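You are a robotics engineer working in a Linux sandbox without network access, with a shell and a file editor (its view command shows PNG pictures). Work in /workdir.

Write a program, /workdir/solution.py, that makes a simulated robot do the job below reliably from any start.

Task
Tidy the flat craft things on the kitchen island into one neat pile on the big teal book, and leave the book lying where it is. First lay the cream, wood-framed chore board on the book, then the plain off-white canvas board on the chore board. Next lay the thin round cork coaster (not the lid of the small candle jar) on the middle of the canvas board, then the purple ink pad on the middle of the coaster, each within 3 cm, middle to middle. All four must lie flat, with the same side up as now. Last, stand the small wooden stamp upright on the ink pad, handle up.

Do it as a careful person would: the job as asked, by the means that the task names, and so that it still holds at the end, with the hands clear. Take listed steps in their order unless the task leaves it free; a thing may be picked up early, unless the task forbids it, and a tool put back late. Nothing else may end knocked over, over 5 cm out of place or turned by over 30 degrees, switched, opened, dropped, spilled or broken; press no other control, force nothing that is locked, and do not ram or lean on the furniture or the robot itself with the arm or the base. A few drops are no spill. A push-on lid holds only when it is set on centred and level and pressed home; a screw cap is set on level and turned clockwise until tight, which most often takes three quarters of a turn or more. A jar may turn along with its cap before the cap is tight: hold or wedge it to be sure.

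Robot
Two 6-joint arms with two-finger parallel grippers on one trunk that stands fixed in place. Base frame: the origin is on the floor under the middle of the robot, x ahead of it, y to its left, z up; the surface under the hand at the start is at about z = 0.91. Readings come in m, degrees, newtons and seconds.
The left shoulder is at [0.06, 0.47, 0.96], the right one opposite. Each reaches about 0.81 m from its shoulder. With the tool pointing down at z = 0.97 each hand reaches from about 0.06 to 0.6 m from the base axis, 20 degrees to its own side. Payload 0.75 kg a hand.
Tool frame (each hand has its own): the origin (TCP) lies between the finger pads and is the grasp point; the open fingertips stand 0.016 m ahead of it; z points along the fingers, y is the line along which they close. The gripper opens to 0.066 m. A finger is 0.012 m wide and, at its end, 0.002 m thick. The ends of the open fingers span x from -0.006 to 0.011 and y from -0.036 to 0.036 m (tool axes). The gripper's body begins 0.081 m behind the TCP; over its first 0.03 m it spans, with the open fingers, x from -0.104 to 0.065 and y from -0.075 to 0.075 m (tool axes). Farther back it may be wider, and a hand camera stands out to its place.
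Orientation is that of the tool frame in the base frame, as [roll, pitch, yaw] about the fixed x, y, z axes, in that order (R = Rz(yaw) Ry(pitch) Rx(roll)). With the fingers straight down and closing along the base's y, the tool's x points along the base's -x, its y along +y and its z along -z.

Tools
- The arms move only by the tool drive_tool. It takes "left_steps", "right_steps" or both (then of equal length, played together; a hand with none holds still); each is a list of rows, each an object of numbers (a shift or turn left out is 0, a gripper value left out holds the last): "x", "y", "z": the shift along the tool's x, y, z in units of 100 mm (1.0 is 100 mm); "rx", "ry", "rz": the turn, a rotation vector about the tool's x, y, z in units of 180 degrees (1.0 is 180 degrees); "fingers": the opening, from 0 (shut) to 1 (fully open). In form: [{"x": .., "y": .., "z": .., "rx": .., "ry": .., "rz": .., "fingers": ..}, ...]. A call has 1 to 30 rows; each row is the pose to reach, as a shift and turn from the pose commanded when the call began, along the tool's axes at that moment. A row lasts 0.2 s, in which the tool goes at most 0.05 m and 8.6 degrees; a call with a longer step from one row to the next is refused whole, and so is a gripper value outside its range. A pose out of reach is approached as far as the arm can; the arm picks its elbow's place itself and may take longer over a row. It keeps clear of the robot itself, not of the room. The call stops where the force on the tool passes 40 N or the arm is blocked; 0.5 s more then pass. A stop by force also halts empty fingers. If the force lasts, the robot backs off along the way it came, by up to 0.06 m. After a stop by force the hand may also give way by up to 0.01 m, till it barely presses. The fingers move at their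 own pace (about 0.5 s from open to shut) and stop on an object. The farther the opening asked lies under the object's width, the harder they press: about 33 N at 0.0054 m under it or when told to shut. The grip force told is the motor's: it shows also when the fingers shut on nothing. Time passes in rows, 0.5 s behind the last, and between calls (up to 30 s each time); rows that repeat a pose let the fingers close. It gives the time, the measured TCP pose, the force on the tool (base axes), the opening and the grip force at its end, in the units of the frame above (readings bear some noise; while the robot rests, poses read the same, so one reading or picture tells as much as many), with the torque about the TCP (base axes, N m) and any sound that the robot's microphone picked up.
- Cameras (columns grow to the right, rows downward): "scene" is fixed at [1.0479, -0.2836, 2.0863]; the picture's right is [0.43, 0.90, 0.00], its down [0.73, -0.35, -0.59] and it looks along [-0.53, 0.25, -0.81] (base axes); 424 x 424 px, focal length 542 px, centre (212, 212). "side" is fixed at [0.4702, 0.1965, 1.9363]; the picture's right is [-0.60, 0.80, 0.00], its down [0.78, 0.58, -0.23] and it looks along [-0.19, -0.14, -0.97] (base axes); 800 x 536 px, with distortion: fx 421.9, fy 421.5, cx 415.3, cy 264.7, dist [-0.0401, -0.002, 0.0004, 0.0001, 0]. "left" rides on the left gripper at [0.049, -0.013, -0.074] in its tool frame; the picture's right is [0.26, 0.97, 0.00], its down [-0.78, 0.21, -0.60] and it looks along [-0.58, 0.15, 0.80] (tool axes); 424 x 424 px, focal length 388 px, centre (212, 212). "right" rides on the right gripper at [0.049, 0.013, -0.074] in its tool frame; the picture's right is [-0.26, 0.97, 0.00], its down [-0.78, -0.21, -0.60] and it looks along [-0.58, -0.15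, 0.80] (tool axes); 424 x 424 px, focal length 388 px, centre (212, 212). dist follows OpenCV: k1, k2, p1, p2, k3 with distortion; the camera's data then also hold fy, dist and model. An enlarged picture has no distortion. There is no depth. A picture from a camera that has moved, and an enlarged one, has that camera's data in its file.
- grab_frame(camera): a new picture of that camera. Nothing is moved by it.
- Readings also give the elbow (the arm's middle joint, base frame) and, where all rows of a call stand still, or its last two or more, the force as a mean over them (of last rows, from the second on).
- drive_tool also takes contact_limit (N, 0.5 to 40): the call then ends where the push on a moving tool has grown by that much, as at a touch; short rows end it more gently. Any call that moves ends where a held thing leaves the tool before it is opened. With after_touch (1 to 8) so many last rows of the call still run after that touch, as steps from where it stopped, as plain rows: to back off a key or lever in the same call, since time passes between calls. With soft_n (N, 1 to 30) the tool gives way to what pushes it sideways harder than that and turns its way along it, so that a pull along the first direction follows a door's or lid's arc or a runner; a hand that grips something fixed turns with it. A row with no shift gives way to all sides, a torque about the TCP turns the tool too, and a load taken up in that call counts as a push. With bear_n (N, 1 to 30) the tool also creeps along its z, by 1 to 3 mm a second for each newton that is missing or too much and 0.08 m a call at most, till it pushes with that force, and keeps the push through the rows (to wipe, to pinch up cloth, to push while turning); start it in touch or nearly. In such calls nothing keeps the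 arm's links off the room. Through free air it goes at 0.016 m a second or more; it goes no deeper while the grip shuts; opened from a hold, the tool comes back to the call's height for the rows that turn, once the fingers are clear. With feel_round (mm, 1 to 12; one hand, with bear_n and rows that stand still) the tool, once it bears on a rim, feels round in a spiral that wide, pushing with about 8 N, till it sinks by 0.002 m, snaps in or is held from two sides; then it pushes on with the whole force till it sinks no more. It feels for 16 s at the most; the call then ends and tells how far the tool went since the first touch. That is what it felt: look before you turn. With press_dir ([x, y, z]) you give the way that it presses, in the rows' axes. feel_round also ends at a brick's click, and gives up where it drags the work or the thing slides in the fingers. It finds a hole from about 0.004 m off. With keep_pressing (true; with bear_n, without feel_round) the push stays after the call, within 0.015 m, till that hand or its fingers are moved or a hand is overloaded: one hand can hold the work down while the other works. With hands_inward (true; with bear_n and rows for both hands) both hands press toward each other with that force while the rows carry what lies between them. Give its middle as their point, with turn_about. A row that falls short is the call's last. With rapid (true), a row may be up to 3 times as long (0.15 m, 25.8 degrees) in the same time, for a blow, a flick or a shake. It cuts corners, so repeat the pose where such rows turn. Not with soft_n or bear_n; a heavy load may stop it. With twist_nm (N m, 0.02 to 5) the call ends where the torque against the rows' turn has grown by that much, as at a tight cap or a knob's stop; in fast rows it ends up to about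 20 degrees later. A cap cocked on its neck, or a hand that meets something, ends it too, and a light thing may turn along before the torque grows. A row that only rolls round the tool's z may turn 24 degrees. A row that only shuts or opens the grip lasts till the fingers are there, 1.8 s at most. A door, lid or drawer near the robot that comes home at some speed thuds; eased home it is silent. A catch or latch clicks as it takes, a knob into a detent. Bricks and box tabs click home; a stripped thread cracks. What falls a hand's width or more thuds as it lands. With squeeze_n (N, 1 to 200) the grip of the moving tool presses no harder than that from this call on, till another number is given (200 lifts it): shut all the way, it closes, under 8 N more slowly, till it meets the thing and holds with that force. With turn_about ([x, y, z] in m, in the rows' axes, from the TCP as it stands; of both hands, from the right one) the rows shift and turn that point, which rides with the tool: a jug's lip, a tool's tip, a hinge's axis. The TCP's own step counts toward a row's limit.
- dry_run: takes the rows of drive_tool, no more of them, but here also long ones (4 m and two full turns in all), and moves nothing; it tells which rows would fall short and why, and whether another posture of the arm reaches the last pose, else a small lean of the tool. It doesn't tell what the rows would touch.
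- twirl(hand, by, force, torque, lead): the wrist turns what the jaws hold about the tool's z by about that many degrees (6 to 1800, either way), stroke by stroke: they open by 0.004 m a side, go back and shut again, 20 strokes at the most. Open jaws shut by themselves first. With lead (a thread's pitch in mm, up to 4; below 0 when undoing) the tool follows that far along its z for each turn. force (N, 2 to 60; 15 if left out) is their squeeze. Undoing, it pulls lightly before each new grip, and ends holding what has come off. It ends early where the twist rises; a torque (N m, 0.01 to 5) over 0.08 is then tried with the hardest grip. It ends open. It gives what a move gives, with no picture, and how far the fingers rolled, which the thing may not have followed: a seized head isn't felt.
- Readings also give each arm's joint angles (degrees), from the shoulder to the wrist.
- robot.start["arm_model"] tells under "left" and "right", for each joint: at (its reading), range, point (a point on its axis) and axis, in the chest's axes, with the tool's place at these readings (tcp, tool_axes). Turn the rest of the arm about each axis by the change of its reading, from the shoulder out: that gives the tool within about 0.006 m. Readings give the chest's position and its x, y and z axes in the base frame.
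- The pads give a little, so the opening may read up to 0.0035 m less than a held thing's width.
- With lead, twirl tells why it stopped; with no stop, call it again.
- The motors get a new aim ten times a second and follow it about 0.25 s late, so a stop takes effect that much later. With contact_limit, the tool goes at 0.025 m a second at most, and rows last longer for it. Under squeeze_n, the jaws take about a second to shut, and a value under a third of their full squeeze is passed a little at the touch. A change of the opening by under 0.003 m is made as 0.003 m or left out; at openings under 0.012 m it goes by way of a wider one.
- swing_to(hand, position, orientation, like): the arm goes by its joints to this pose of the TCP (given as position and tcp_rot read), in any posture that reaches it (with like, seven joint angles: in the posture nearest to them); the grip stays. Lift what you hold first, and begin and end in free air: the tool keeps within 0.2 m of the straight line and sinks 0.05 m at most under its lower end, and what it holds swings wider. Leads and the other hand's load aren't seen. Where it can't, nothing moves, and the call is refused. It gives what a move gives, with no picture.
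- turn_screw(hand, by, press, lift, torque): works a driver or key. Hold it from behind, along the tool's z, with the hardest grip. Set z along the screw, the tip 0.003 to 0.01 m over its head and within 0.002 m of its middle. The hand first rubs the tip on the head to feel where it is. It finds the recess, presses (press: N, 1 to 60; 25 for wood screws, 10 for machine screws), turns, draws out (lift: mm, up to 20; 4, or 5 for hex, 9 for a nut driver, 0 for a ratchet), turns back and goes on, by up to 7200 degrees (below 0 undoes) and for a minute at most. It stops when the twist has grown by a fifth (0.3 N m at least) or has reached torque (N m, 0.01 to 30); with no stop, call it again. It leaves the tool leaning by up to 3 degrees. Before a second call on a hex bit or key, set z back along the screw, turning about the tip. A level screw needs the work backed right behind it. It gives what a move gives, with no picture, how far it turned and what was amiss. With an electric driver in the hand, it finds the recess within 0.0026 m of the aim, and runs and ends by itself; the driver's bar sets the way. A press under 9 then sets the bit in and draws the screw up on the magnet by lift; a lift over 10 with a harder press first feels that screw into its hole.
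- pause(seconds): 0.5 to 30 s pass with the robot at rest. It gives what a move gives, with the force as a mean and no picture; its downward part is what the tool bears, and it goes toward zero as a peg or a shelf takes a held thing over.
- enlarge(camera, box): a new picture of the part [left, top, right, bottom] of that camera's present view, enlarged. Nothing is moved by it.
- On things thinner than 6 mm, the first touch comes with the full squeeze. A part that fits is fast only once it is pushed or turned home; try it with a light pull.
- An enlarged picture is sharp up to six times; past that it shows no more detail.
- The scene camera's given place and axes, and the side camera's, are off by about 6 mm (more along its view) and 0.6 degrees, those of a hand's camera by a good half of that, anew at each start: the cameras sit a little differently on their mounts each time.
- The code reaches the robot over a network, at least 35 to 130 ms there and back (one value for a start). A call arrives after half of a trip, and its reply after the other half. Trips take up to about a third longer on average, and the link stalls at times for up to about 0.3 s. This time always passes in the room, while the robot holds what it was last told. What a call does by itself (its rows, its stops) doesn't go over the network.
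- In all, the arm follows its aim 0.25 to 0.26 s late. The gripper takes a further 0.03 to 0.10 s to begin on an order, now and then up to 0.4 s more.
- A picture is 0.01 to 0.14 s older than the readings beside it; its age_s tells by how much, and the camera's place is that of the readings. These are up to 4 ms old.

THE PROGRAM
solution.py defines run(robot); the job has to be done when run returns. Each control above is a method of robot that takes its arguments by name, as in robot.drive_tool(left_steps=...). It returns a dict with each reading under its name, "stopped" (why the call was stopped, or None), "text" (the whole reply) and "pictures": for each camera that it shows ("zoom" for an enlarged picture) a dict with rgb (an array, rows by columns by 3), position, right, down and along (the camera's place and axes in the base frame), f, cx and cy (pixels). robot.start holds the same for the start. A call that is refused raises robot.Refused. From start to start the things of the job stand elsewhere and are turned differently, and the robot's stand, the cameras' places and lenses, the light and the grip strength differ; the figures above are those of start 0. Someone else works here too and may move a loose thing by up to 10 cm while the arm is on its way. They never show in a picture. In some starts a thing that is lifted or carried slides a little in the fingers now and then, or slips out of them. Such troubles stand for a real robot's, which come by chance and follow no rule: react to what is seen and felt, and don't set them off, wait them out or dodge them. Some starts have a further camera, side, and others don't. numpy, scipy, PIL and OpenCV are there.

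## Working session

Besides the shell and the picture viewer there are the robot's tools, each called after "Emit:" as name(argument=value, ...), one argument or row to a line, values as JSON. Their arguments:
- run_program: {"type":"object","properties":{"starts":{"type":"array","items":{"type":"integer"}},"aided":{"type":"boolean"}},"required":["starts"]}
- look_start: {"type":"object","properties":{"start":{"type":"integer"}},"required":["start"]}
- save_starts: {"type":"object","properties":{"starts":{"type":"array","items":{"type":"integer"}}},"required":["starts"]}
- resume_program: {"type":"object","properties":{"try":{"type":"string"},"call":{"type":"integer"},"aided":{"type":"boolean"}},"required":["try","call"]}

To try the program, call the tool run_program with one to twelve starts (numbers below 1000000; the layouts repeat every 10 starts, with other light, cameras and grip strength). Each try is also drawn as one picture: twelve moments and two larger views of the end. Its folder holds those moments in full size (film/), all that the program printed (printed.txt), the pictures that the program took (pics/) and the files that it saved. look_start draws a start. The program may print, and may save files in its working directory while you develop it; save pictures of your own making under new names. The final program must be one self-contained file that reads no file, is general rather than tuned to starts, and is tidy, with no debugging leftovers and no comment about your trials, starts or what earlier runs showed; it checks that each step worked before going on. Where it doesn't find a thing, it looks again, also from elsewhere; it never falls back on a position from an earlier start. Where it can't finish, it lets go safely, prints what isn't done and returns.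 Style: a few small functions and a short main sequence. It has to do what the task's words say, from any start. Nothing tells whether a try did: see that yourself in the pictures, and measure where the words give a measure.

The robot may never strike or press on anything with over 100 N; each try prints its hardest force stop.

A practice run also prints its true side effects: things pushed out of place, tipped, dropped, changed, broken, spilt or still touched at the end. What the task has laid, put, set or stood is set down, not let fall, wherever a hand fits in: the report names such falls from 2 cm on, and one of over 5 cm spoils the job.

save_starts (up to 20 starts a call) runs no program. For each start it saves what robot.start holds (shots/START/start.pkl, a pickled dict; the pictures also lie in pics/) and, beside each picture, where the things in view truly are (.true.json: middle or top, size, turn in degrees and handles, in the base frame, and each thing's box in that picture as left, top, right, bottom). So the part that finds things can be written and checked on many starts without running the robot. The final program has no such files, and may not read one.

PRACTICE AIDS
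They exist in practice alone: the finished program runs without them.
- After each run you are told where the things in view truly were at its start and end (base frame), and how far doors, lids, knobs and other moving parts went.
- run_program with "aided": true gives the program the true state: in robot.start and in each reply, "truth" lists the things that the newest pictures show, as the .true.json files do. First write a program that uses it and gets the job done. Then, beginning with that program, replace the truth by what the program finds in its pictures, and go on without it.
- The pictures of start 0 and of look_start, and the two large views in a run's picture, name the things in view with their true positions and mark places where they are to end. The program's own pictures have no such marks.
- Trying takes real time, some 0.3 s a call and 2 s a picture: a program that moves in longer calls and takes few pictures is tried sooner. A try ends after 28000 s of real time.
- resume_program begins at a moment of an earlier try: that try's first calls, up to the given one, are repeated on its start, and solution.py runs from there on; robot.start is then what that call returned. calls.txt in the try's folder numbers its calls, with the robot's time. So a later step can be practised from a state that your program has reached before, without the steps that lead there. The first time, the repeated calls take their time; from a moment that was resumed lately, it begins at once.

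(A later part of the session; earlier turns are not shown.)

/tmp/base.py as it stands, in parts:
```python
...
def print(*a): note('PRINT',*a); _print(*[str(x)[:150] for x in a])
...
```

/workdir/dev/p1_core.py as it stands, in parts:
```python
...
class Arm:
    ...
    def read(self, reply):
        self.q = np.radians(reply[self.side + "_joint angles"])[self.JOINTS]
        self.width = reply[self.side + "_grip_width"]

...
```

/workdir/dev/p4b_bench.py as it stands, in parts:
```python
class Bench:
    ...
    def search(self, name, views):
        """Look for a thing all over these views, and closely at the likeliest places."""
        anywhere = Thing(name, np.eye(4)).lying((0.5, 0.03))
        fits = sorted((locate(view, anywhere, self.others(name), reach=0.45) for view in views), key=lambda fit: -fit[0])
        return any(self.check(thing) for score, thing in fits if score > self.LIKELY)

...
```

Emit:
run_program(
  starts=[31,33,35,36,37,39,40,41,42,44,48,49],
)

```text
start 31: the program ran to its end; ended at 349 s after 354 calls; force stops 0; side effects: none; picture: runs/016_start31/film.png
truly, at the start (base frame, m): chore board middle [0.385, 0.262, 0.913], turned 135.0 degrees; first atlas book middle [0.415, 0.03, 0.924], turned -179.0 degrees; canvas board middle [0.384, -0.171, 0.912], turned -179.0 degrees; cork coaster middle [0.45, -0.356, 0.913], turned -31.0 degrees; ink pad middle [0.638, 0.266, 0.916], turned 18.0 degrees; chore stamp middle [0.578, 0.188, 0.939], turned 69.0 degrees; cork candle lid middle [0.58, -0.315, 0.968], turned 90.0 degrees; cedar candle middle [0.58, -0.315, 0.935], turned 115.0 degrees
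truly, at the end (base frame, m): chore board middle [0.422, 0.031, 0.941], turned 87.0 degrees; first atlas book middle [0.415, 0.03, 0.924], turned -150.0 degrees; canvas board middle [0.423, 0.032, 0.946], turned -179.0 degrees; cork coaster middle [0.425, 0.034, 0.951], turned -22.0 degrees; ink pad middle [0.428, 0.036, 0.96], turned 1.0 degrees; chore stamp middle [0.428, 0.034, 0.995], turned 69.0 degrees; cork candle lid middle [0.58, -0.315, 0.968], turned 90.0 degrees; cedar candle middle [0.58, -0.315, 0.935], turned 115.0 degrees
truly, parts that move: thermometer power key slides from 0 (shut) to 2 (open) mm: -0 at the start, -0 to -0 on the way, -0 at the end
Looking again: the canvas board has moved.
The pile stands.

start 33: the program ran to its end; ended at 518 s after 546 calls; force stops 0; side effects: none; picture: runs/016_start33/film.png
truly, at the start (base frame, m): chore board middle [0.407, 0.263, 0.913], turned 74.0 degrees; first atlas book middle [0.465, 0.03, 0.924], turned -179.0 degrees; canvas board middle [0.446, -0.152, 0.912], turned -2.0 degrees; cork coaster middle [0.382, -0.343, 0.913], turned -135.0 degrees; ink pad middle [0.579, 0.233, 0.916], turned 91.0 degrees; chore stamp middle [0.694, 0.081, 0.939], turned 142.0 degrees; cork candle lid middle [0.63, -0.315, 0.968], turned 90.0 degrees
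truly, at the end (base frame, m): chore board middle [0.469, 0.031, 0.941], turned 89.0 degrees; first atlas book middle [0.465, 0.03, 0.924], turned -153.0 degrees; canvas board middle [0.473, 0.031, 0.946], turned 1.0 degrees; cork coaster middle [0.478, 0.034, 0.951], turned -104.0 degrees; ink pad middle [0.478, 0.033, 0.96], turned 92.0 degrees; chore stamp middle [0.478, 0.031, 0.995], turned 125.0 degrees
truly, parts that move: gadget drawer slides from 0 (shut) to 420 (open) mm: 0 at the start, 0 to 0 on the way, 0 at the end; thermometer power key slides from 0 (shut) to 2 (open) mm: -0 at the start, -0 to -0 on the way, -0 at the end
The pile stands.

start 35: the program ran to its end; ended at 348 s after 361 calls; force stops 0; side effects: none; picture: runs/016_start35/film.png
truly, at the start (base frame, m): chore board middle [0.351, 0.315, 0.913], turned 163.0 degrees; first atlas book middle [0.415, 0.08, 0.924], turned -179.0 degrees; canvas board middle [0.402, -0.129, 0.912], turned -6.0 degrees; cork coaster middle [0.313, -0.296, 0.913], turned -3.0 degrees; ink pad middle [0.537, 0.316, 0.916], turned -13.0 degrees; chore stamp middle [0.642, 0.184, 0.939], turned 97.0 degrees; cork candle lid middle [0.58, -0.265, 0.968], turned 90.0 degrees; cedar candle middle [0.58, -0.265, 0.935], turned 115.0 degrees; hobnail glass middle [0.45, -0.59, 0.804], turned 90.0 degrees
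truly, at the end (base frame, m): chore board middle [0.439, 0.087, 0.941], turned 87.0 degrees; first atlas book middle [0.415, 0.08, 0.924], turned -157.0 degrees; canvas board middle [0.429, 0.076, 0.946], turned -6.0 degrees; cork coaster middle [0.428, 0.082, 0.951], turned 13.0 degrees; ink pad middle [0.426, 0.082, 0.96], turned -1.0 degrees; chore stamp middle [0.426, 0.083, 0.995], turned 96.0 degrees; hobnail glass middle [0.45, -0.59, 0.804], turned 90.0 degrees
truly, parts that move: thermometer power key slides from 0 (shut) to 2 (open) mm: -0 at the start, -0 to -0 on the way, -0 at the end
The pile stands.

start 36: the program ran to its end; ended at 337 s after 366 calls; force stops 0; side effects: none; picture: runs/016_start36/film.png
truly, at the start (base frame, m): chore board middle [0.379, 0.367, 0.913], turned 71.0 degrees; first atlas book middle [0.415, 0.13, 0.924], turned -179.0 degrees; canvas board middle [0.372, -0.069, 0.912], turned -179.0 degrees; cork coaster middle [0.452, -0.271, 0.915], turned -84.0 degrees; ink pad middle [0.615, 0.365, 0.916], turned 18.0 degrees; chore stamp middle [0.598, 0.171, 0.939], turned 19.0 degrees; hobnail glass middle [0.45, -0.54, 0.804], turned 90.0 degrees; cork candle lid middle [0.58, -0.215, 0.968], turned 90.0 degrees; cedar candle middle [0.58, -0.215, 0.935], turned 115.0 degrees
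truly, at the end (base frame, m): chore board middle [0.425, 0.129, 0.941], turned 90.0 degrees; first atlas book middle [0.415, 0.13, 0.924], turned 128.0 degrees; canvas board middle [0.424, 0.122, 0.946], turned 178.0 degrees; cork coaster middle [0.428, 0.119, 0.951], turned -83.0 degrees; ink pad middle [0.43, 0.12, 0.96], turned -1.0 degrees; chore stamp middle [0.429, 0.121, 0.995], turned 19.0 degrees; hobnail glass middle [0.45, -0.54, 0.804], turned 90.0 degrees
truly, parts that move: thermometer power key slides from 0 (shut) to 2 (open) mm: -0 at the start, -0 to -0 on the way, -0 at the end
The pile stands.

start 37: the program ran to its end; ended at 333 s after 348 calls; force stops 0; side effects: none; picture: runs/016_start37/film.png
truly, at the start (base frame, m): chore board middle [0.418, 0.318, 0.913], turned 128.0 degrees; first atlas book middle [0.465, 0.08, 0.924], turned -179.0 degrees; canvas board middle [0.419, -0.124, 0.912], turned 168.0 degrees; cork coaster middle [0.423, -0.301, 0.913], turned 98.0 degrees; ink pad middle [0.611, 0.287, 0.916], turned 130.0 degrees; chore stamp middle [0.705, 0.272, 0.939], turned 140.0 degrees; cork candle lid middle [0.63, -0.265, 0.968], turned 90.0 degrees; cedar candle middle [0.63, -0.265, 0.935], turned 115.0 degrees; gadget drawer middle [0.548, 0.021, 0.768], slid to 0.0 (shut 0.0, open 0.42)
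truly, at the end (base frame, m): chore board middle [0.455, 0.083, 0.941], turned 88.0 degrees; first atlas book middle [0.465, 0.08, 0.924], turned -12.0 degrees; canvas board middle [0.454, 0.08, 0.946], turned -180.0 degrees; cork coaster middle [0.455, 0.079, 0.951], turned 97.0 degrees; ink pad middle [0.454, 0.081, 0.96], turned 90.0 degrees; chore stamp middle [0.452, 0.077, 0.995], turned 134.0 degrees
truly, parts that move: gadget drawer slides from 0 (shut) to 420 (open) mm: 0 at the start, 0 to 0 on the way, 0 at the end; thermometer power key slides from 0 (shut) to 2 (open) mm: -0 at the start, -0 to -0 on the way, -0 at the end
The pile stands.

start 39: the program ran to its end; ended at 350 s after 345 calls; force stops 0; side effects: none; picture: runs/016_start39/film.png
truly, at the start (base frame, m): chore board middle [0.404, 0.263, 0.913], turned -106.0 degrees; first atlas book middle [0.415, 0.03, 0.924], turned -179.0 degrees; canvas board middle [0.39, -0.19, 0.912], turned 90.0 degrees; cork coaster middle [0.448, -0.356, 0.913], turned 84.0 degrees; ink pad middle [0.662, 0.242, 0.916], turned -154.0 degrees; chore stamp middle [0.624, 0.113, 0.939], turned 41.0 degrees; cork candle lid middle [0.58, -0.315, 0.968], turned 90.0 degrees; cedar candle middle [0.58, -0.315, 0.935], turned 115.0 degrees
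truly, at the end (base frame, m): chore board middle [0.413, 0.032, 0.941], turned -91.0 degrees; first atlas book middle [0.415, 0.03, 0.924], turned -102.0 degrees; canvas board middle [0.415, 0.032, 0.946], turned -179.0 degrees; cork coaster middle [0.419, 0.032, 0.951], turned 106.0 degrees; ink pad middle [0.419, 0.031, 0.96], turned -180.0 degrees; chore stamp middle [0.418, 0.028, 0.995], turned 39.0 degrees; cork candle lid middle [0.58, -0.315, 0.968], turned 90.0 degrees; cedar candle middle [0.58, -0.315, 0.935], turned 115.0 degrees
truly, parts that move: thermometer power key slides from 0 (shut) to 2 (open) mm: -0 at the start, -0 to -0 on the way, -0 at the end
The pile stands.

start 40: the program ran to its end; ended at 315 s after 354 calls; force stops 0; side effects: none; picture: runs/016_start40/film.png
truly, at the start (base frame, m): chore board middle [0.344, 0.251, 0.913], turned 88.0 degrees; first atlas book middle [0.415, 0.08, 0.924], turned -179.0 degrees; canvas board middle [0.39, -0.131, 0.912], turned 162.0 degrees; cork coaster middle [0.324, -0.317, 0.913], turned -85.0 degrees; ink pad middle [0.624, 0.292, 0.916], turned 5.0 degrees; chore stamp middle [0.629, 0.12, 0.939], turned -140.0 degrees; cork candle lid middle [0.58, -0.265, 0.968], turned 90.0 degrees; cedar candle middle [0.58, -0.265, 0.935], turned 115.0 degrees
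truly, at the end (base frame, m): chore board middle [0.421, 0.08, 0.941], turned 96.0 degrees; first atlas book middle [0.415, 0.08, 0.924], turned 83.0 degrees; canvas board middle [0.405, 0.067, 0.946], turned 179.0 degrees; cork coaster middle [0.406, 0.072, 0.951], turned -51.0 degrees; ink pad middle [0.408, 0.07, 0.96], turned -45.0 degrees; chore stamp middle [0.41, 0.073, 0.995], turned -143.0 degrees; hobnail glass middle [0.45, -0.59, 0.804], turned 90.0 degrees
truly, parts that move: thermometer power key slides from 0 (shut) to 2 (open) mm: -0 at the start, -0 to -0 on the way, -0 at the end
The pile stands.

start 41: the program ran to its end; ended at 359 s after 372 calls; force stops 0; side effects: none; picture: runs/016_start41/film.png
truly, at the start (base frame, m): chore board middle [0.385, 0.262, 0.913], turned 135.0 degrees; first atlas book middle [0.415, 0.03, 0.924], turned -179.0 degrees; canvas board middle [0.384, -0.171, 0.912], turned -179.0 degrees; cork coaster middle [0.45, -0.356, 0.913], turned -31.0 degrees; ink pad middle [0.638, 0.266, 0.916], turned 18.0 degrees; chore stamp middle [0.578, 0.188, 0.939], turned 69.0 degrees; cork candle lid middle [0.58, -0.315, 0.968], turned 90.0 degrees; cedar candle middle [0.58, -0.315, 0.935], turned 115.0 degrees
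truly, at the end (base frame, m): chore board middle [0.406, 0.024, 0.941], turned 88.0 degrees; first atlas book middle [0.415, 0.03, 0.924], turned 67.0 degrees; canvas board middle [0.407, 0.024, 0.946], turned 180.0 degrees; cork coaster middle [0.411, 0.023, 0.951], turned -34.0 degrees; ink pad middle [0.409, 0.021, 0.96], turned 0.0 degrees; chore stamp middle [0.412, 0.024, 0.995], turned 69.0 degrees; cork candle lid middle [0.58, -0.315, 0.968], turned 90.0 degrees; cedar candle middle [0.58, -0.315, 0.935], turned 115.0 degrees
Looking again: the chore board has moved.
The pile stands.

start 42: the program ran to its end; ended at 319 s after 336 calls; force stops 0; side effects: none; picture: runs/016_start42/film.png
truly, at the start (base frame, m): chore board middle [0.364, 0.285, 0.913], turned 3.0 degrees; first atlas book middle [0.415, 0.08, 0.924], turned -179.0 degrees; canvas board middle [0.342, -0.104, 0.912], turned -4.0 degrees; cork coaster middle [0.384, -0.301, 0.913], turned 79.0 degrees; ink pad middle [0.613, 0.3, 0.916], turned 93.0 degrees; chore stamp middle [0.609, 0.207, 0.939], turned 14.0 degrees; cork candle lid middle [0.58, -0.265, 0.968], turned 90.0 degrees; cedar candle middle [0.58, -0.265, 0.935], turned 115.0 degrees
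truly, at the end (base frame, m): chore board middle [0.414, 0.083, 0.941], turned -72.0 degrees; first atlas book middle [0.415, 0.08, 0.924], turned -97.0 degrees; canvas board middle [0.415, 0.084, 0.946], turned 2.0 degrees; cork coaster middle [0.419, 0.085, 0.951], turned 126.0 degrees; ink pad middle [0.419, 0.087, 0.96], turned 91.0 degrees; chore stamp middle [0.42, 0.086, 0.995], turned 16.0 degrees; hobnail glass middle [0.45, -0.59, 0.804], turned 90.0 degrees
truly, parts that move: thermometer power key slides from 0 (shut) to 2 (open) mm: -0 at the start, -0 to -0 on the way, -0 at the end
The pile stands.

start 44: the program ran to its end; ended at 337 s after 353 calls; force stops 0; side effects: none; picture: runs/016_start44/film.png
truly, at the start (base frame, m): chore board middle [0.338, 0.313, 0.913], turned 155.0 degrees; first atlas book middle [0.415, 0.08, 0.924], turned -179.0 degrees; canvas board middle [0.372, -0.139, 0.912], turned -158.0 degrees; cork coaster middle [0.371, -0.312, 0.913], turned -77.0 degrees; ink pad middle [0.624, 0.288, 0.916], turned 33.0 degrees; chore stamp middle [0.528, 0.281, 0.939], turned 67.0 degrees; cork candle lid middle [0.58, -0.265, 0.968], turned 90.0 degrees; cedar candle middle [0.58, -0.265, 0.935], turned 115.0 degrees
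truly, at the end (base frame, m): chore board middle [0.422, 0.08, 0.941], turned 90.0 degrees; first atlas book middle [0.415, 0.08, 0.924], turned 164.0 degrees; canvas board middle [0.424, 0.075, 0.946], turned 179.0 degrees; cork coaster middle [0.427, 0.079, 0.951], turned -35.0 degrees; ink pad middle [0.427, 0.079, 0.96], turned 0.0 degrees; chore stamp middle [0.427, 0.081, 0.995], turned 67.0 degrees
truly, parts that move: thermometer power key slides from 0 (shut) to 2 (open) mm: -0 at the start, -0 to -0 on the way, -0 at the end
The pile stands.

start 48: the program ran to its end; ended at 322 s after 337 calls; force stops 0; side effects: none; picture: runs/016_start48/film.png
truly, at the start (base frame, m): chore board middle [0.418, 0.302, 0.913], turned -29.0 degrees; first atlas book middle [0.415, 0.08, 0.924], turned -179.0 degrees; canvas board middle [0.372, -0.107, 0.912], turned 180.0 degrees; cork coaster middle [0.419, -0.309, 0.913], turned 84.0 degrees; ink pad middle [0.619, 0.329, 0.916], turned -38.0 degrees; chore stamp middle [0.575, 0.242, 0.939], turned 96.0 degrees; cork candle lid middle [0.58, -0.265, 0.968], turned 90.0 degrees; cedar candle middle [0.58, -0.265, 0.935], turned 115.0 degrees
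truly, at the end (base frame, m): chore board middle [0.423, 0.079, 0.941], turned -90.0 degrees; first atlas book middle [0.415, 0.08, 0.924], turned 158.0 degrees; canvas board middle [0.423, 0.077, 0.946], turned 178.0 degrees; cork coaster middle [0.426, 0.078, 0.951], turned 127.0 degrees; ink pad middle [0.426, 0.08, 0.96], turned 0.0 degrees; chore stamp middle [0.423, 0.08, 0.995], turned 96.0 degrees; hobnail glass middle [0.45, -0.59, 0.804], turned 90.0 degrees
truly, parts that move: thermometer power key slides from 0 (shut) to 2 (open) mm: -0 at the start, -0 to -0 on the way, -0 at the end
The pile stands.

start 49: the program ran to its end; ended at 360 s after 356 calls; force stops 0; side effects: none; picture: runs/016_start49/film.png
truly, at the start (base frame, m): chore board middle [0.404, 0.263, 0.913], turned -105.0 degrees; first atlas book middle [0.415, 0.03, 0.924], turned -179.0 degrees; canvas board middle [0.39, -0.19, 0.912], turned 90.0 degrees; cork coaster middle [0.448, -0.356, 0.913], turned 84.0 degrees; ink pad middle [0.662, 0.242, 0.916], turned -154.0 degrees; chore stamp middle [0.624, 0.113, 0.939], turned 41.0 degrees; cork candle lid middle [0.58, -0.315, 0.968], turned 90.0 degrees; cedar candle middle [0.58, -0.315, 0.935], turned 115.0 degrees
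truly, at the end (base frame, m): chore board middle [0.412, 0.032, 0.941], turned -93.0 degrees; first atlas book middle [0.415, 0.03, 0.924], turned -89.0 degrees; canvas board middle [0.414, 0.033, 0.946], turned -180.0 degrees; cork coaster middle [0.419, 0.032, 0.951], turned 104.0 degrees; ink pad middle [0.419, 0.032, 0.96], turned 179.0 degrees; chore stamp middle [0.419, 0.031, 0.995], turned 37.0 degrees; cork candle lid middle [0.58, -0.315, 0.968], turned 90.0 degrees; cedar candle middle [0.58, -0.315, 0.935], turned 115.0 degrees
truly, parts that move: thermometer power key slides from 0 (shut) to 2 (open) mm: -0 at the start, -0 to -0 on the way, -0 at the end
The pile stands.
```

```bash
cd /workdir; for s in 33 35 40; do echo == $s; grep "STATE\|PRINT\|SOUND\|STOPPED\|Push\|Drag\|CARRY" runs/016_start$s/notes.txt | cut -c1-100 | sed 's/ STATE//; s/ board//; s/cpu.*//' ; done
```

```text
== 33
[51] chore [-0.06, 0.23, -0.028] -17
[51] Push chore left [0.3753, 0.2312] 0.0447 [0.0, 0.0, -1.0] 
[72] chore [-0.0817, 0.1952, -0.028] -17
[72] Push chore left [0.3753, 0.2312] 0.0404 [0.0, -0.0, -1.0] 
[93] chore [-0.0917, 0.2012, -0.028] -18
[93] CARRY chore left [0.0, 18.0, 8.0] 0.016 
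[127] chore [-0.0728, 0.001, 0.0] 0
[127] Push chore left [0.461, 0.032] 0.04 [-0.0, -0.0, -1.0] 
[147] chore [-0.06, -0.0, 0.0] 0
[147] Push chore left [0.461, 0.032] 0.04 [-0.0, 0.0, -1.0] 
[166] chore [-0.047, -0.0, 0.0] 0
[166] Push chore left [0.461, 0.032] 0.04 [-0.0, 0.0, -1.0] 
[187] chore [-0.047, 0.001, 0.0] 0
[187] Drag chore left [0.461, 0.032] 0.0 [0.3147, -0.3885, -0.866] 
[207] chore [-0.035, -0.002, 0.0] -2
[207] Drag chore left [0.461, 0.032] 0.0 [0.3197, -0.3844, -0.866] 
[227] chore [-0.03, -0.0, 0.0] 0
[227] Push chore left [0.461, 0.032] 0.04 [-0.0, 0.0, -1.0] 
[246] chore [-0.024, -0.001, 0.0] 0
[246] Drag chore left [0.465, 0.032] 0.0 [0.3277, -0.3776, -0.866] 
[267] chore [-0.021, -0.0, 0.0] 0
[267] Push chore left [0.465, 0.032] 0.04 [0.0, -0.0, -1.0] 
[290] chore [-0.021, -0.001, 0.0] 0
[290] Drag chore left [0.465, 0.032] 0.0 [0.3292, -0.3763, -0.866] 
[311] chore [-0.016, -0.0, 0.0] 0
[311] Push chore left [0.465, 0.032] 0.04 [0.0, -0.0, -1.0] 
[332] canvas [-0.025, -0.181, -0.034] -2
[332] Push canvas right [0.3746, -0.1486] 0.04 [0.4995, -0.0227, -0.866] 
[351] canvas [-0.0964, -0.1786, -0.034] -2
[351] CARRY canvas right [0.0, 2.0, 8.0] 0.016 
[386] canvas [-0.0683, -0.002, 0.0] 0
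[386] Push canvas left [0.467, 0.032] 0.04 [-0.0, -0.0, -1.0] 
[406] coaster [-0.093, -0.371, -0.038] -1
[406] Push coaster right [0.3276, -0.119] 0.04 [0.0, -0.0, -1.0] 
[425] coaster [-0.1454, -0.147, -0.038] -1
[425] CARRY coaster right [0.0, 30.0, 26.0] 0.016 
[470] ink pad [0.101, 0.196, -0.044] 60
[470] CARRY ink pad left [-90.0, 0.0, 60.0] 0.016 
[511] stamp [0.214, 0.048, -0.056] 51
[511] CARRY stamp left [-47.0, -15.0, 25.0] 0.016 
[546] PRINT The pile stands.
== 35
[53] chore [-0.065, 0.233, -0.028] 73
[53] Drag chore left [0.3198, 0.2991] 0.0 [0.0, -0.0, -1.0] 
[74] chore [-0.0952, 0.2191, -0.028] 73
[74] CARRY chore left [40.0, -73.0, 8.0] 0.016 
[111] chore [-0.0879, 0.004, 0.0] 0
[111] Drag chore left [0.425, 0.08] 0.0 [0.1509, -0.2103, -0.9659] 
[130] canvas [-0.019, -0.21, -0.034] -4
[130] Push canvas right [0.3329, -0.1076] 0.0408 [0.2568, -0.0323, -0.9659] 
[150] canvas [-0.0931, -0.1896, -0.034] -8
[150] CARRY canvas right [0.0, 8.0, 8.0] 0.016 
[187] canvas [-0.0753, 0.002, 0.0] 0
[187] Push canvas left [0.424, 0.077] 0.04 [-0.0, 0.0, -1.0] 
[206] coaster [-0.114, -0.372, -0.038] 1
[206] Push coaster right [0.2852, -0.072] 0.04 [0.0, -0.0, -1.0] 
[226] coaster [-0.1428, -0.145, -0.038] 0
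[226] CARRY coaster right [0.0, 30.0, 26.0] 0.016 
[267] canvas [-0.022, -0.015, 0.0] 1
[267] Push canvas left [0.424, 0.077] 0.0415 [-0.1675, -0.1973, -0.9659] 
[288] ink pad [0.108, 0.233, -0.044] -44
[288] CARRY ink pad left [-14.0, 13.0, 65.0] 0.016 
[324] stamp [0.217, 0.102, -0.056] -77
[324] CARRY stamp left [-26.0, 0.0, 50.0] 0.016 
[361] PRINT The pile stands.
== 40
[52] chore [-0.073, 0.175, -0.028] -1
[52] Push chore left [0.3179, 0.2603] 0.04 [0.0, 0.0, -1.0] 
[73] chore [-0.0961, 0.1693, -0.028] -2
[73] CARRY chore left [0.0, 2.0, 8.0] 0.016 
[107] chore [-0.0801, 0.0047, 0.0] 9
[107] Drag chore left [0.421, 0.085] 0.0 [0.1537, -0.2082, -0.9659] 
[134] canvas [-0.03, -0.212, -0.034] -24
[134] Push canvas right [0.3329, -0.1232] 0.0408 [0.247, -0.0772, -0.9659] 
[156] canvas [-0.0851, -0.1982, -0.034] -24
[156] CARRY canvas right [0.0, 19.0, 8.0] 0.016 
[192] canvas [-0.0768, 0.0016, 0.0] -5
[192] Push canvas left [0.415, 0.084] 0.04 [-0.0, -0.0, -1.0] 
[213] coaster [-0.096, -0.395, -0.038] -1
[213] Push coaster right [0.2798, -0.0683] 0.04 [0.0, -0.0, -1.0] 
[234] coaster [-0.1442, -0.1433, -0.038] -1
[234] CARRY coaster right [0.0, 30.0, 26.0] 0.016 
[278] ink pad [0.218, 0.223, -0.044] -24
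[278] CARRY ink pad left [6.0, -50.0, 65.0] 0.04 
[319] stamp [0.222, 0.051, -0.056] 89
[319] CARRY stamp left [-31.0, 0.0, 45.0] 0.016 
[354] PRINT The pile stands.
```

```bash
cd /workdir; awk -F'[][]' '$2>=127 && $2<=332' runs/016_start33/notes.txt | grep -v " check " | grep "pressed\|slid\|Push\|Drag" | cut -c1-130; echo; awk -F'[][]' '$2>=226 && $2<=290' runs/016_start35/notes.txt | grep -v "check \(candle\|stamp\|ink\)" | cut -c1-130; echo;  awk -F'[][]' '$2>=73 && $2<=112' runs/016_start40/notes.txt | grep -v "check \(candle\|stamp\|ink\|coaster\|canvas\)" | cut -c1-130
```

```text
[127] Push chore board left [0.461, 0.032] 0.04 [-0.0, -0.0, -1.0] cpu 12
[134]    pressed  tip [0.2825, 0.0349, 0.9415] miss [0.0007, 0.0006, 0.001] F [-10.4, 19.8, -6.0] w 0.0399
[135]    slid     tip [0.3564, 0.0345, 0.9426] miss [0.0019, 0.0012, 0.0021] F [-16.2, 21.7, -7.1] w 0.0399
[147] Push chore board left [0.461, 0.032] 0.04 [-0.0, 0.0, -1.0] cpu 14
[153]    pressed  tip [0.2948, 0.0322, 0.9418] miss [0.0002, 0.0001, 0.0013] F [-11.7, 19.7, -5.7] w 0.0399
[154]    slid     tip [0.3557, 0.0326, 0.9427] miss [0.001, 0.0005, 0.0022] F [-15.4, 21.6, -6.0] w 0.0399
[166] Push chore board left [0.461, 0.032] 0.04 [-0.0, 0.0, -1.0] cpu 15
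[174]    pressed  tip [0.3093, 0.034, 0.9425] miss [0.0017, 0.0009, 0.002] F [-11.3, 20.7, -5.5] w 0.0399
[175]    slid     tip [0.3565, 0.034, 0.9431] miss [0.0019, 0.0019, 0.0026] F [-16.0, 21.1, -5.9] w 0.0399
[187] Drag chore board left [0.461, 0.032] 0.0 [0.3147, -0.3885, -0.866] cpu 16
[194]    pressed  tip [0.4348, 0.0302, 0.9476] miss [0.0007, -0.0006, 0.005] F [2.3, -5.0, 9.3] w 0.0
[195]    slid     tip [0.4817, 0.0325, 0.9469] miss [-0.0003, 0.0006, 0.0044] F [-17.3, 15.0, -4.0] w 0.0
[207] Drag chore board left [0.461, 0.032] 0.0 [0.3197, -0.3844, -0.866] cpu 18
[214]    pressed  tip [0.448, 0.031, 0.947] miss [0.0018, 0.0001, 0.0045] F [4.7, -5.5, 9.1] w 0.0
[215]    slid     tip [0.4821, 0.0319, 0.9471] miss [0.0001, -0.0001, 0.0046] F [-16.3, 15.2, -3.2] w 0.0
[227] Push chore board left [0.461, 0.032] 0.04 [-0.0, 0.0, -1.0] cpu 19
[233]    pressed  tip [0.3249, 0.031, 0.9426] miss [0.0012, 0.0008, 0.0021] F [-14.2, 20.6, -6.3] w 0.0399
[234]    slid     tip [0.3556, 0.0334, 0.9429] miss [0.0009, 0.0013, 0.0024] F [-15.1, 22.4, -4.8] w 0.0399
[246] Drag chore board left [0.465, 0.032] 0.0 [0.3277, -0.3776, -0.866] cpu 20
[254]    pressed  tip [0.4601, 0.0279, 0.947] miss [0.001, -0.001, 0.0044] F [3.1, -3.1, 9.5] w 0.0
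[255]    slid     tip [0.4867, 0.0322, 0.9473] miss [0.0006, 0.0002, 0.0047] F [-16.1, 15.3, -2.9] w 0.0
[267] Push chore board left [0.465, 0.032] 0.04 [0.0, -0.0, -1.0] cpu 21
[277]    pressed  tip [0.337, 0.0294, 0.9429] miss [0.0004, 0.0003, 0.0024] F [-14.9, 21.0, -6.8] w 0.0399
[278]    slid     tip [0.3597, 0.0332, 0.9426] miss [0.0011, 0.001, 0.0021] F [-15.5, 22.2, -6.9] w 0.0399
[290] Drag chore board left [0.465, 0.032] 0.0 [0.3292, -0.3763, -0.866] cpu 23
[298]    pressed  tip [0.4636, 0.0275, 0.9468] miss [0.0005, -0.0013, 0.0042] F [4.4, -5.4, 10.3] w 0.0
[299]    slid     tip [0.4848, 0.0318, 0.9462] miss [-0.0012, -0.0002, 0.0037] F [-16.8, 14.3, -2.9] w 0.0
[311] Push chore board left [0.465, 0.032] 0.04 [0.0, -0.0, -1.0] cpu 24
[317]    pressed  tip [0.3422, 0.0297, 0.9413] miss [0.0006, 0.0005, 0.0023] F [-14.5, 22.0, -6.4] w 0.0399
[318]    slid     tip [0.3584, 0.0328, 0.9415] miss [-0.0001, 0.0006, 0.0025] F [-16.9, 22.6, -7.2] w 0.0399
[320]    slid     tip [0.3642, 0.0359, 0.9412] miss [0.0006, 0.0007, 0.0022] F [-16.9, 21.7, -6.4] w 0.0399
[332] Push canvas board right [0.3746, -0.1486] 0.04 [0.4995, -0.0227, -0.866] cpu 26

[226]       check book 0.58 [0.417, 0.079, 0.924] 0 
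[226] STATE coaster [-0.1428, -0.145, -0.038] 0
[226] CARRY coaster right [0.0, 30.0, 26.0] 0.016 cpu 20
[230]       glance scene coaster 0.76 [0.285, -0.07, 0.913] 0  vs guess [0, 0, 0] 0
[232]       glance scene coaster 0.76 [0.285, -0.07, 0.913] 0  vs guess [0, 0, 0] 0
[237]    at grasp tip [0.2593, -0.0712, 0.9125] miss [0.0001, -0.0011, -0.0004] F [1.4, 1.0, 3.9] w 0.0301
[238]    gripped  tip [0.2598, -0.0715, 0.9152] miss [0.0006, -0.0014, 0.002] F [0.4, -0.5, 6.2] w 0.0066
[239]    lifted   tip [0.2657, -0.0704, 0.9973] miss [0.0002, 0.0007, -0.0023] F [-1.0, -0.5, -9.8] w 0.005
[241]    hover    tip [0.4118, 0.0649, 0.9989] miss [0.0002, 0.0007, -0.0008] F [-7.0, -19.3, -0.5] w 0.005
[242]       glance scene held coaster 0.54 [0.446, 0.078, 0.988] 30 tilt 25 vs guess [15, 1, 0] 0
[243]       glance scene canvas board 0.61 [0.426, 0.075, 0.946] -1  vs guess [-2, 0, 0] -1
[250]    landed   tip [0.3961, 0.0627, 0.9863] miss [-0.0005, -0.0004, 0.0026] F [-5.8, -19.1, -0.7] w 0.005
[258]    away     tip [0.3798, 0.0554, 0.995] miss [-0.0012, 0.0011, -0.0025] F [-0.5, -1.9, -8.9] w 0.0656
[264]       check coaster 0.54 [0.412, 0.07, 0.951] 30 
[265]       check canvas board 0.58 [0.402, 0.062, 0.946] 0 
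[266]       check chore board 0.32 [0.424, 0.077, 0.941] -1 
[267]       check book 0.46 [0.426, 0.077, 0.924] 1 
[267] STATE canvas board [-0.022, -0.015, 0.0] 1
[267] Push canvas board left [0.424, 0.077] 0.0415 [-0.1675, -0.1973, -0.9659] cpu 21
[270]       glance scene canvas board 0.48 [0.412, 0.062, 0.946] 0  vs guess [10, 0, 0] 0
[272]       glance scene canvas board 0.43 [0.412, 0.062, 0.946] 0  vs guess [0, 0, 0] 0
[273]    pressed  tip [0.3139, -0.0055, 0.9452] miss [-0.0044, -0.0018, 0.0004] F [2.2, -7.7, 5.6] w 0.0402
[274]    slid     tip [0.3286, 0.009, 0.9489] miss [-0.0018, -0.0022, 0.004] F [13.3, -21.8, 6.6] w 0.04
[275]       glance scene canvas board 0.35 [0.419, 0.075, 0.946] -4  vs guess [-5, -2, 0] -4
[276]    slid     tip [0.3353, 0.0129, 0.9513] miss [-0.0002, -0.0002, 0.0064] F [-13.3, 18.3, -6.0] w 0.04
[277]       glance scene canvas board 0.45 [0.428, 0.074, 0.946] -6  vs guess [4, -3, 0] -2
[285]       check coaster 0.52 [0.431, 0.081, 0.951] 30 
[286]       check canvas board 0.56 [0.433, 0.074, 0.946] -6 
[287]       check chore board 0.1 [0.438, 0.085, 0.941] -3 
[288]       check book 0.46 [0.416, 0.079, 0.924] -1 
[288] STATE ink pad [0.108, 0.233, -0.044] -44
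[288] CARRY ink pad left [-14.0, 13.0, 65.0] 0.016 cpu 23

[73]       check book 0.68 [0.41, 0.084, 0.924] 1 
[73] STATE chore board [-0.0961, 0.1693, -0.028] -2
[73] CARRY chore board left [0.0, 2.0, 8.0] 0.016 cpu 11
[78]       glance scene chore board 0.42 [0.314, 0.253, 0.913] -1  vs guess [0, 0, 0] 0
[80]       glance scene chore board 0.42 [0.314, 0.253, 0.913] -1  vs guess [0, 0, 0] 0
[82]    at grasp tip [0.2467, 0.2538, 0.9132] miss [0.0008, 0.0004, 0.0002] F [-2.3, -5.0, 6.2] w 0.03
[83]    gripped  tip [0.2472, 0.254, 0.9141] miss [0.0013, 0.0007, 0.001] F [-3.4, -2.8, 3.6] w 0.0079
[84]    lifted   tip [0.2476, 0.2533, 0.9807] miss [-0.0002, -0.0005, 0.0002] F [1.5, 0.9, -10.5] w 0.0052
[85]    hover    tip [0.2683, 0.0815, 0.9816] miss [0.0005, 0.0008, 0.0011] F [0.9, 13.9, 0.4] w 0.0052
[86]       glance scene book 0.52 [0.419, 0.085, 0.924] -1  vs guess [9, 1, 0] -2
[88]    landed   tip [0.2684, 0.0818, 0.9645] miss [0.0005, 0.001, -0.0] F [-1.3, -2.6, 5.0] w 0.0052
[96]    away     tip [0.2084, 0.0796, 0.9917] miss [0.0002, 0.0008, -0.0003] F [1.6, 2.5, -7.7] w 0.0658
[106]       check chore board 0.65 [0.341, 0.09, 0.941] 8 
[107]       check book 0.47 [0.421, 0.085, 0.924] -1 
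[107] STATE chore board [-0.0801, 0.0047, 0.0] 9
[107] Drag chore board left [0.421, 0.085] 0.0 [0.1537, -0.2082, -0.9659] cpu 12
[110]       glance scene chore board 0.6 [0.341, 0.09, 0.941] 8  vs guess [0, 0, 0] 0
```

```bash
cd /workdir; grep -H "held" runs/016_start*/notes.txt | sed 's/runs.016_start//; s/.notes.txt//; s/  */ /g; s/glance scene held//' | cut -c1-110; cat > dev/drags.py <<'P'
import sys,re,numpy as np
for f in sys.argv[2:]:
    L=open(f+'/notes.txt').read().split('\n')
    for i,l in enumerate(L):
        if re.search(sys.argv[1],l):
            st=[x for x in L[i-1:i] if 'STATE' in x]; name=l.split()[2]
            seg=[]
            for x in L[i+1:]:
                if 'STATE' in x or 'PRINT The' in x: break
                seg.append(x)
            pr=[x for x in seg if 'pressed' in x]; ch=[x for x in seg if 'check '+name in x]; n=sum('slid' in x for x in seg)
            g=[x for x in seg if 'glance' in x]
            v=lambda s,k=1: np.array(eval(re.findall(r'\[[-\d., e]+\]',s)[k]))
            if pr and ch: print(f[-2:],l.split()[1:4],'dz',v(l,2)[2].round(2),'want',((v(l)-v(g[0])[:2])*1000).round(),'left',((v(l)-v(ch[-1])[:2])*1000).round(),'strokes',n,'z',v(pr[0])[2],'miss',v(pr[0],2)[2],'Fz',v(pr[0],3)[2])
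P
python3 dev/drags.py "Drag" runs/016_*
```

```text
31:[250]  coaster 0.65 [0.426, 0.035, 0.988] 15 tilt 26 vs guess [0, 3, 0] 0
31:[304]  ink pad 0.76 [0.419, 0.031, 0.976] 0 vs guess [-2, -1, 0] 0
33:[445]  coaster 0.7 [0.474, 0.029, 0.987] 30 tilt 25 vs guess [0, -5, 0] 0
33:[491]  ink pad 0.29 [0.477, 0.04, 0.976] -90 vs guess [1, 4, 0] 0
35:[242]  coaster 0.54 [0.446, 0.078, 0.988] 30 tilt 25 vs guess [15, 1, 0] 0
35:[305]  ink pad 0.78 [0.433, 0.08, 0.976] 0 vs guess [3, 0, 0] 1
36:[263]  coaster 0.59 [0.424, 0.121, 0.989] 0 tilt 26 vs guess [-1, -1, 0] 0
36:[308]  ink pad 0.52 [0.424, 0.119, 0.976] -1 vs guess [-1, 0, 0] 0
37:[241]  coaster 0.67 [0.453, 0.081, 0.984] 0 tilt 19 vs guess [0, 0, 0] 0
37:[289]  ink pad 0.39 [0.45, 0.079, 0.975] -91 vs guess [0, -1, 0] -1
39:[242]  coaster 0.65 [0.421, 0.033, 0.988] 15 tilt 25 vs guess [2, 2, 0] 0
39:[287]  ink pad 0.59 [0.417, 0.033, 0.977] 0 vs guess [0, 3, 0] 0
40:[253]  coaster 0.65 [0.434, 0.084, 0.987] 30 tilt 26 vs guess [10, 2, 0] 0
40:[296]  ink pad 0.7 [0.4, 0.079, 1.0] -44 vs guess [-4, 4, 0] 0
41:[255]  coaster 0.65 [0.406, 0.023, 0.984] 0 tilt 20 vs guess [-1, 2, 0] 0
41:[316]  ink pad 0.65 [0.41, 0.025, 0.976] 0 vs guess [3, 3, 0] 0
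42:[247]  coaster 0.72 [0.415, 0.085, 0.987] 45 tilt 25 vs guess [-2, -2, 0] 0
42:[285]  ink pad 0.41 [0.419, 0.087, 0.985] -88 vs guess [0, 0, 0] 1
44:[251]  coaster 0.61 [0.43, 0.087, 0.988] 45 tilt 25 vs guess [-1, 1, 0] 0
44:[301]  ink pad 0.61 [0.431, 0.08, 0.976] 0 vs guess [0, -1, 0] 0
48:[246]  coaster 0.72 [0.436, 0.087, 0.99] 45 tilt 26 vs guess [5, 3, 0] 0
48:[284]  ink pad 0.79 [0.43, 0.082, 0.986] 0 vs guess [0, 0, 0] 0
49:[254]  coaster 0.62 [0.417, 0.028, 0.986] 15 tilt 26 vs guess [0, 0, 0] 0
49:[297]  ink pad 0.63 [0.417, 0.027, 0.975] -3 vs guess [0, 0, 0] -2
31 ['Drag', 'chore', 'board'] dz -0.97 want [108.   2.] left [ 1. -1.] strokes 3 z 0.9451 miss 0.0052 Fz 15.8
33 ['Drag', 'chore', 'board'] dz -0.87 want [48.  1.] left [35.  2.] strokes 1 z 0.9476 miss 0.005 Fz 9.3
33 ['Drag', 'chore', 'board'] dz -0.87 want [36.  1.] left [30.  0.] strokes 1 z 0.947 miss 0.0045 Fz 9.1
33 ['Drag', 'chore', 'board'] dz -0.87 want [27.  2.] left [21.  0.] strokes 1 z 0.947 miss 0.0044 Fz 9.5
33 ['Drag', 'chore', 'board'] dz -0.87 want [23.  3.] left [16.  0.] strokes 1 z 0.9468 miss 0.0042 Fz 10.3
35 ['Drag', 'chore', 'board'] dz -1.0 want [-31. -14.] left [-1.  0.] strokes 2 z 0.9146 miss 0.0056 Fz 22.0
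35 ['Drag', 'chore', 'board'] dz -0.97 want [89. -3.] left [3. 1.] strokes 1 z 0.9461 miss 0.0062 Fz 10.6
36 ['Drag', 'chore', 'board'] dz -1.0 want [-50. -34.] left [-2. -2.] strokes 3 z 0.9144 miss 0.0054 Fz 21.9
36 ['Drag', 'chore', 'board'] dz -1.0 want [87. -5.] left [-4.  2.] strokes 3 z 0.9442 miss 0.0072 Fz 19.5
37 ['Drag', 'chore', 'board'] dz -0.97 want [81.  9.] left [13.  2.] strokes 1 z 0.9461 miss 0.0061 Fz 10.3
39 ['Drag', 'chore', 'board'] dz -1.0 want [-77. -33.] left [-2. -0.] strokes 3 z 0.9161 miss 0.0071 Fz 20.1
39 ['Drag', 'chore', 'board'] dz -0.97 want [75. -2.] left [2. 2.] strokes 3 z 0.946 miss 0.0061 Fz 16.8
40 ['Drag', 'chore', 'board'] dz -0.97 want [80. -5.] left [3. 2.] strokes 3 z 0.9469 miss 0.007 Fz 12.3
41 ['Drag', 'chore', 'board'] dz -1.0 want [-62.  -6.] left [-6. -1.] strokes 2 z 0.915 miss 0.006 Fz 20.9
41 ['Drag', 'chore', 'board'] dz -0.97 want [50. 16.] left [14.  5.] strokes 1 z 0.9446 miss 0.0047 Fz 14.8
42 ['Drag', 'chore', 'board'] dz -0.97 want [112.   2.] left [-2.  0.] strokes 3 z 0.9453 miss 0.0054 Fz 14.9
44 ['Drag', 'chore', 'board'] dz -1.0 want [-27.  -9.] left [-1. -2.] strokes 3 z 0.9153 miss 0.0063 Fz 26.1
44 ['Drag', 'chore', 'board'] dz -0.97 want [84.  0.] left [-4.  2.] strokes 2 z 0.9462 miss 0.0063 Fz 17.5
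48 ['Drag', 'chore', 'board'] dz -0.97 want [89.  1.] left [1. 2.] strokes 3 z 0.9475 miss 0.0076 Fz 18.1
49 ['Drag', 'chore', 'board'] dz -0.97 want [66. -5.] left [2. 4.] strokes 3 z 0.9451 miss 0.0052 Fz 18.3
```

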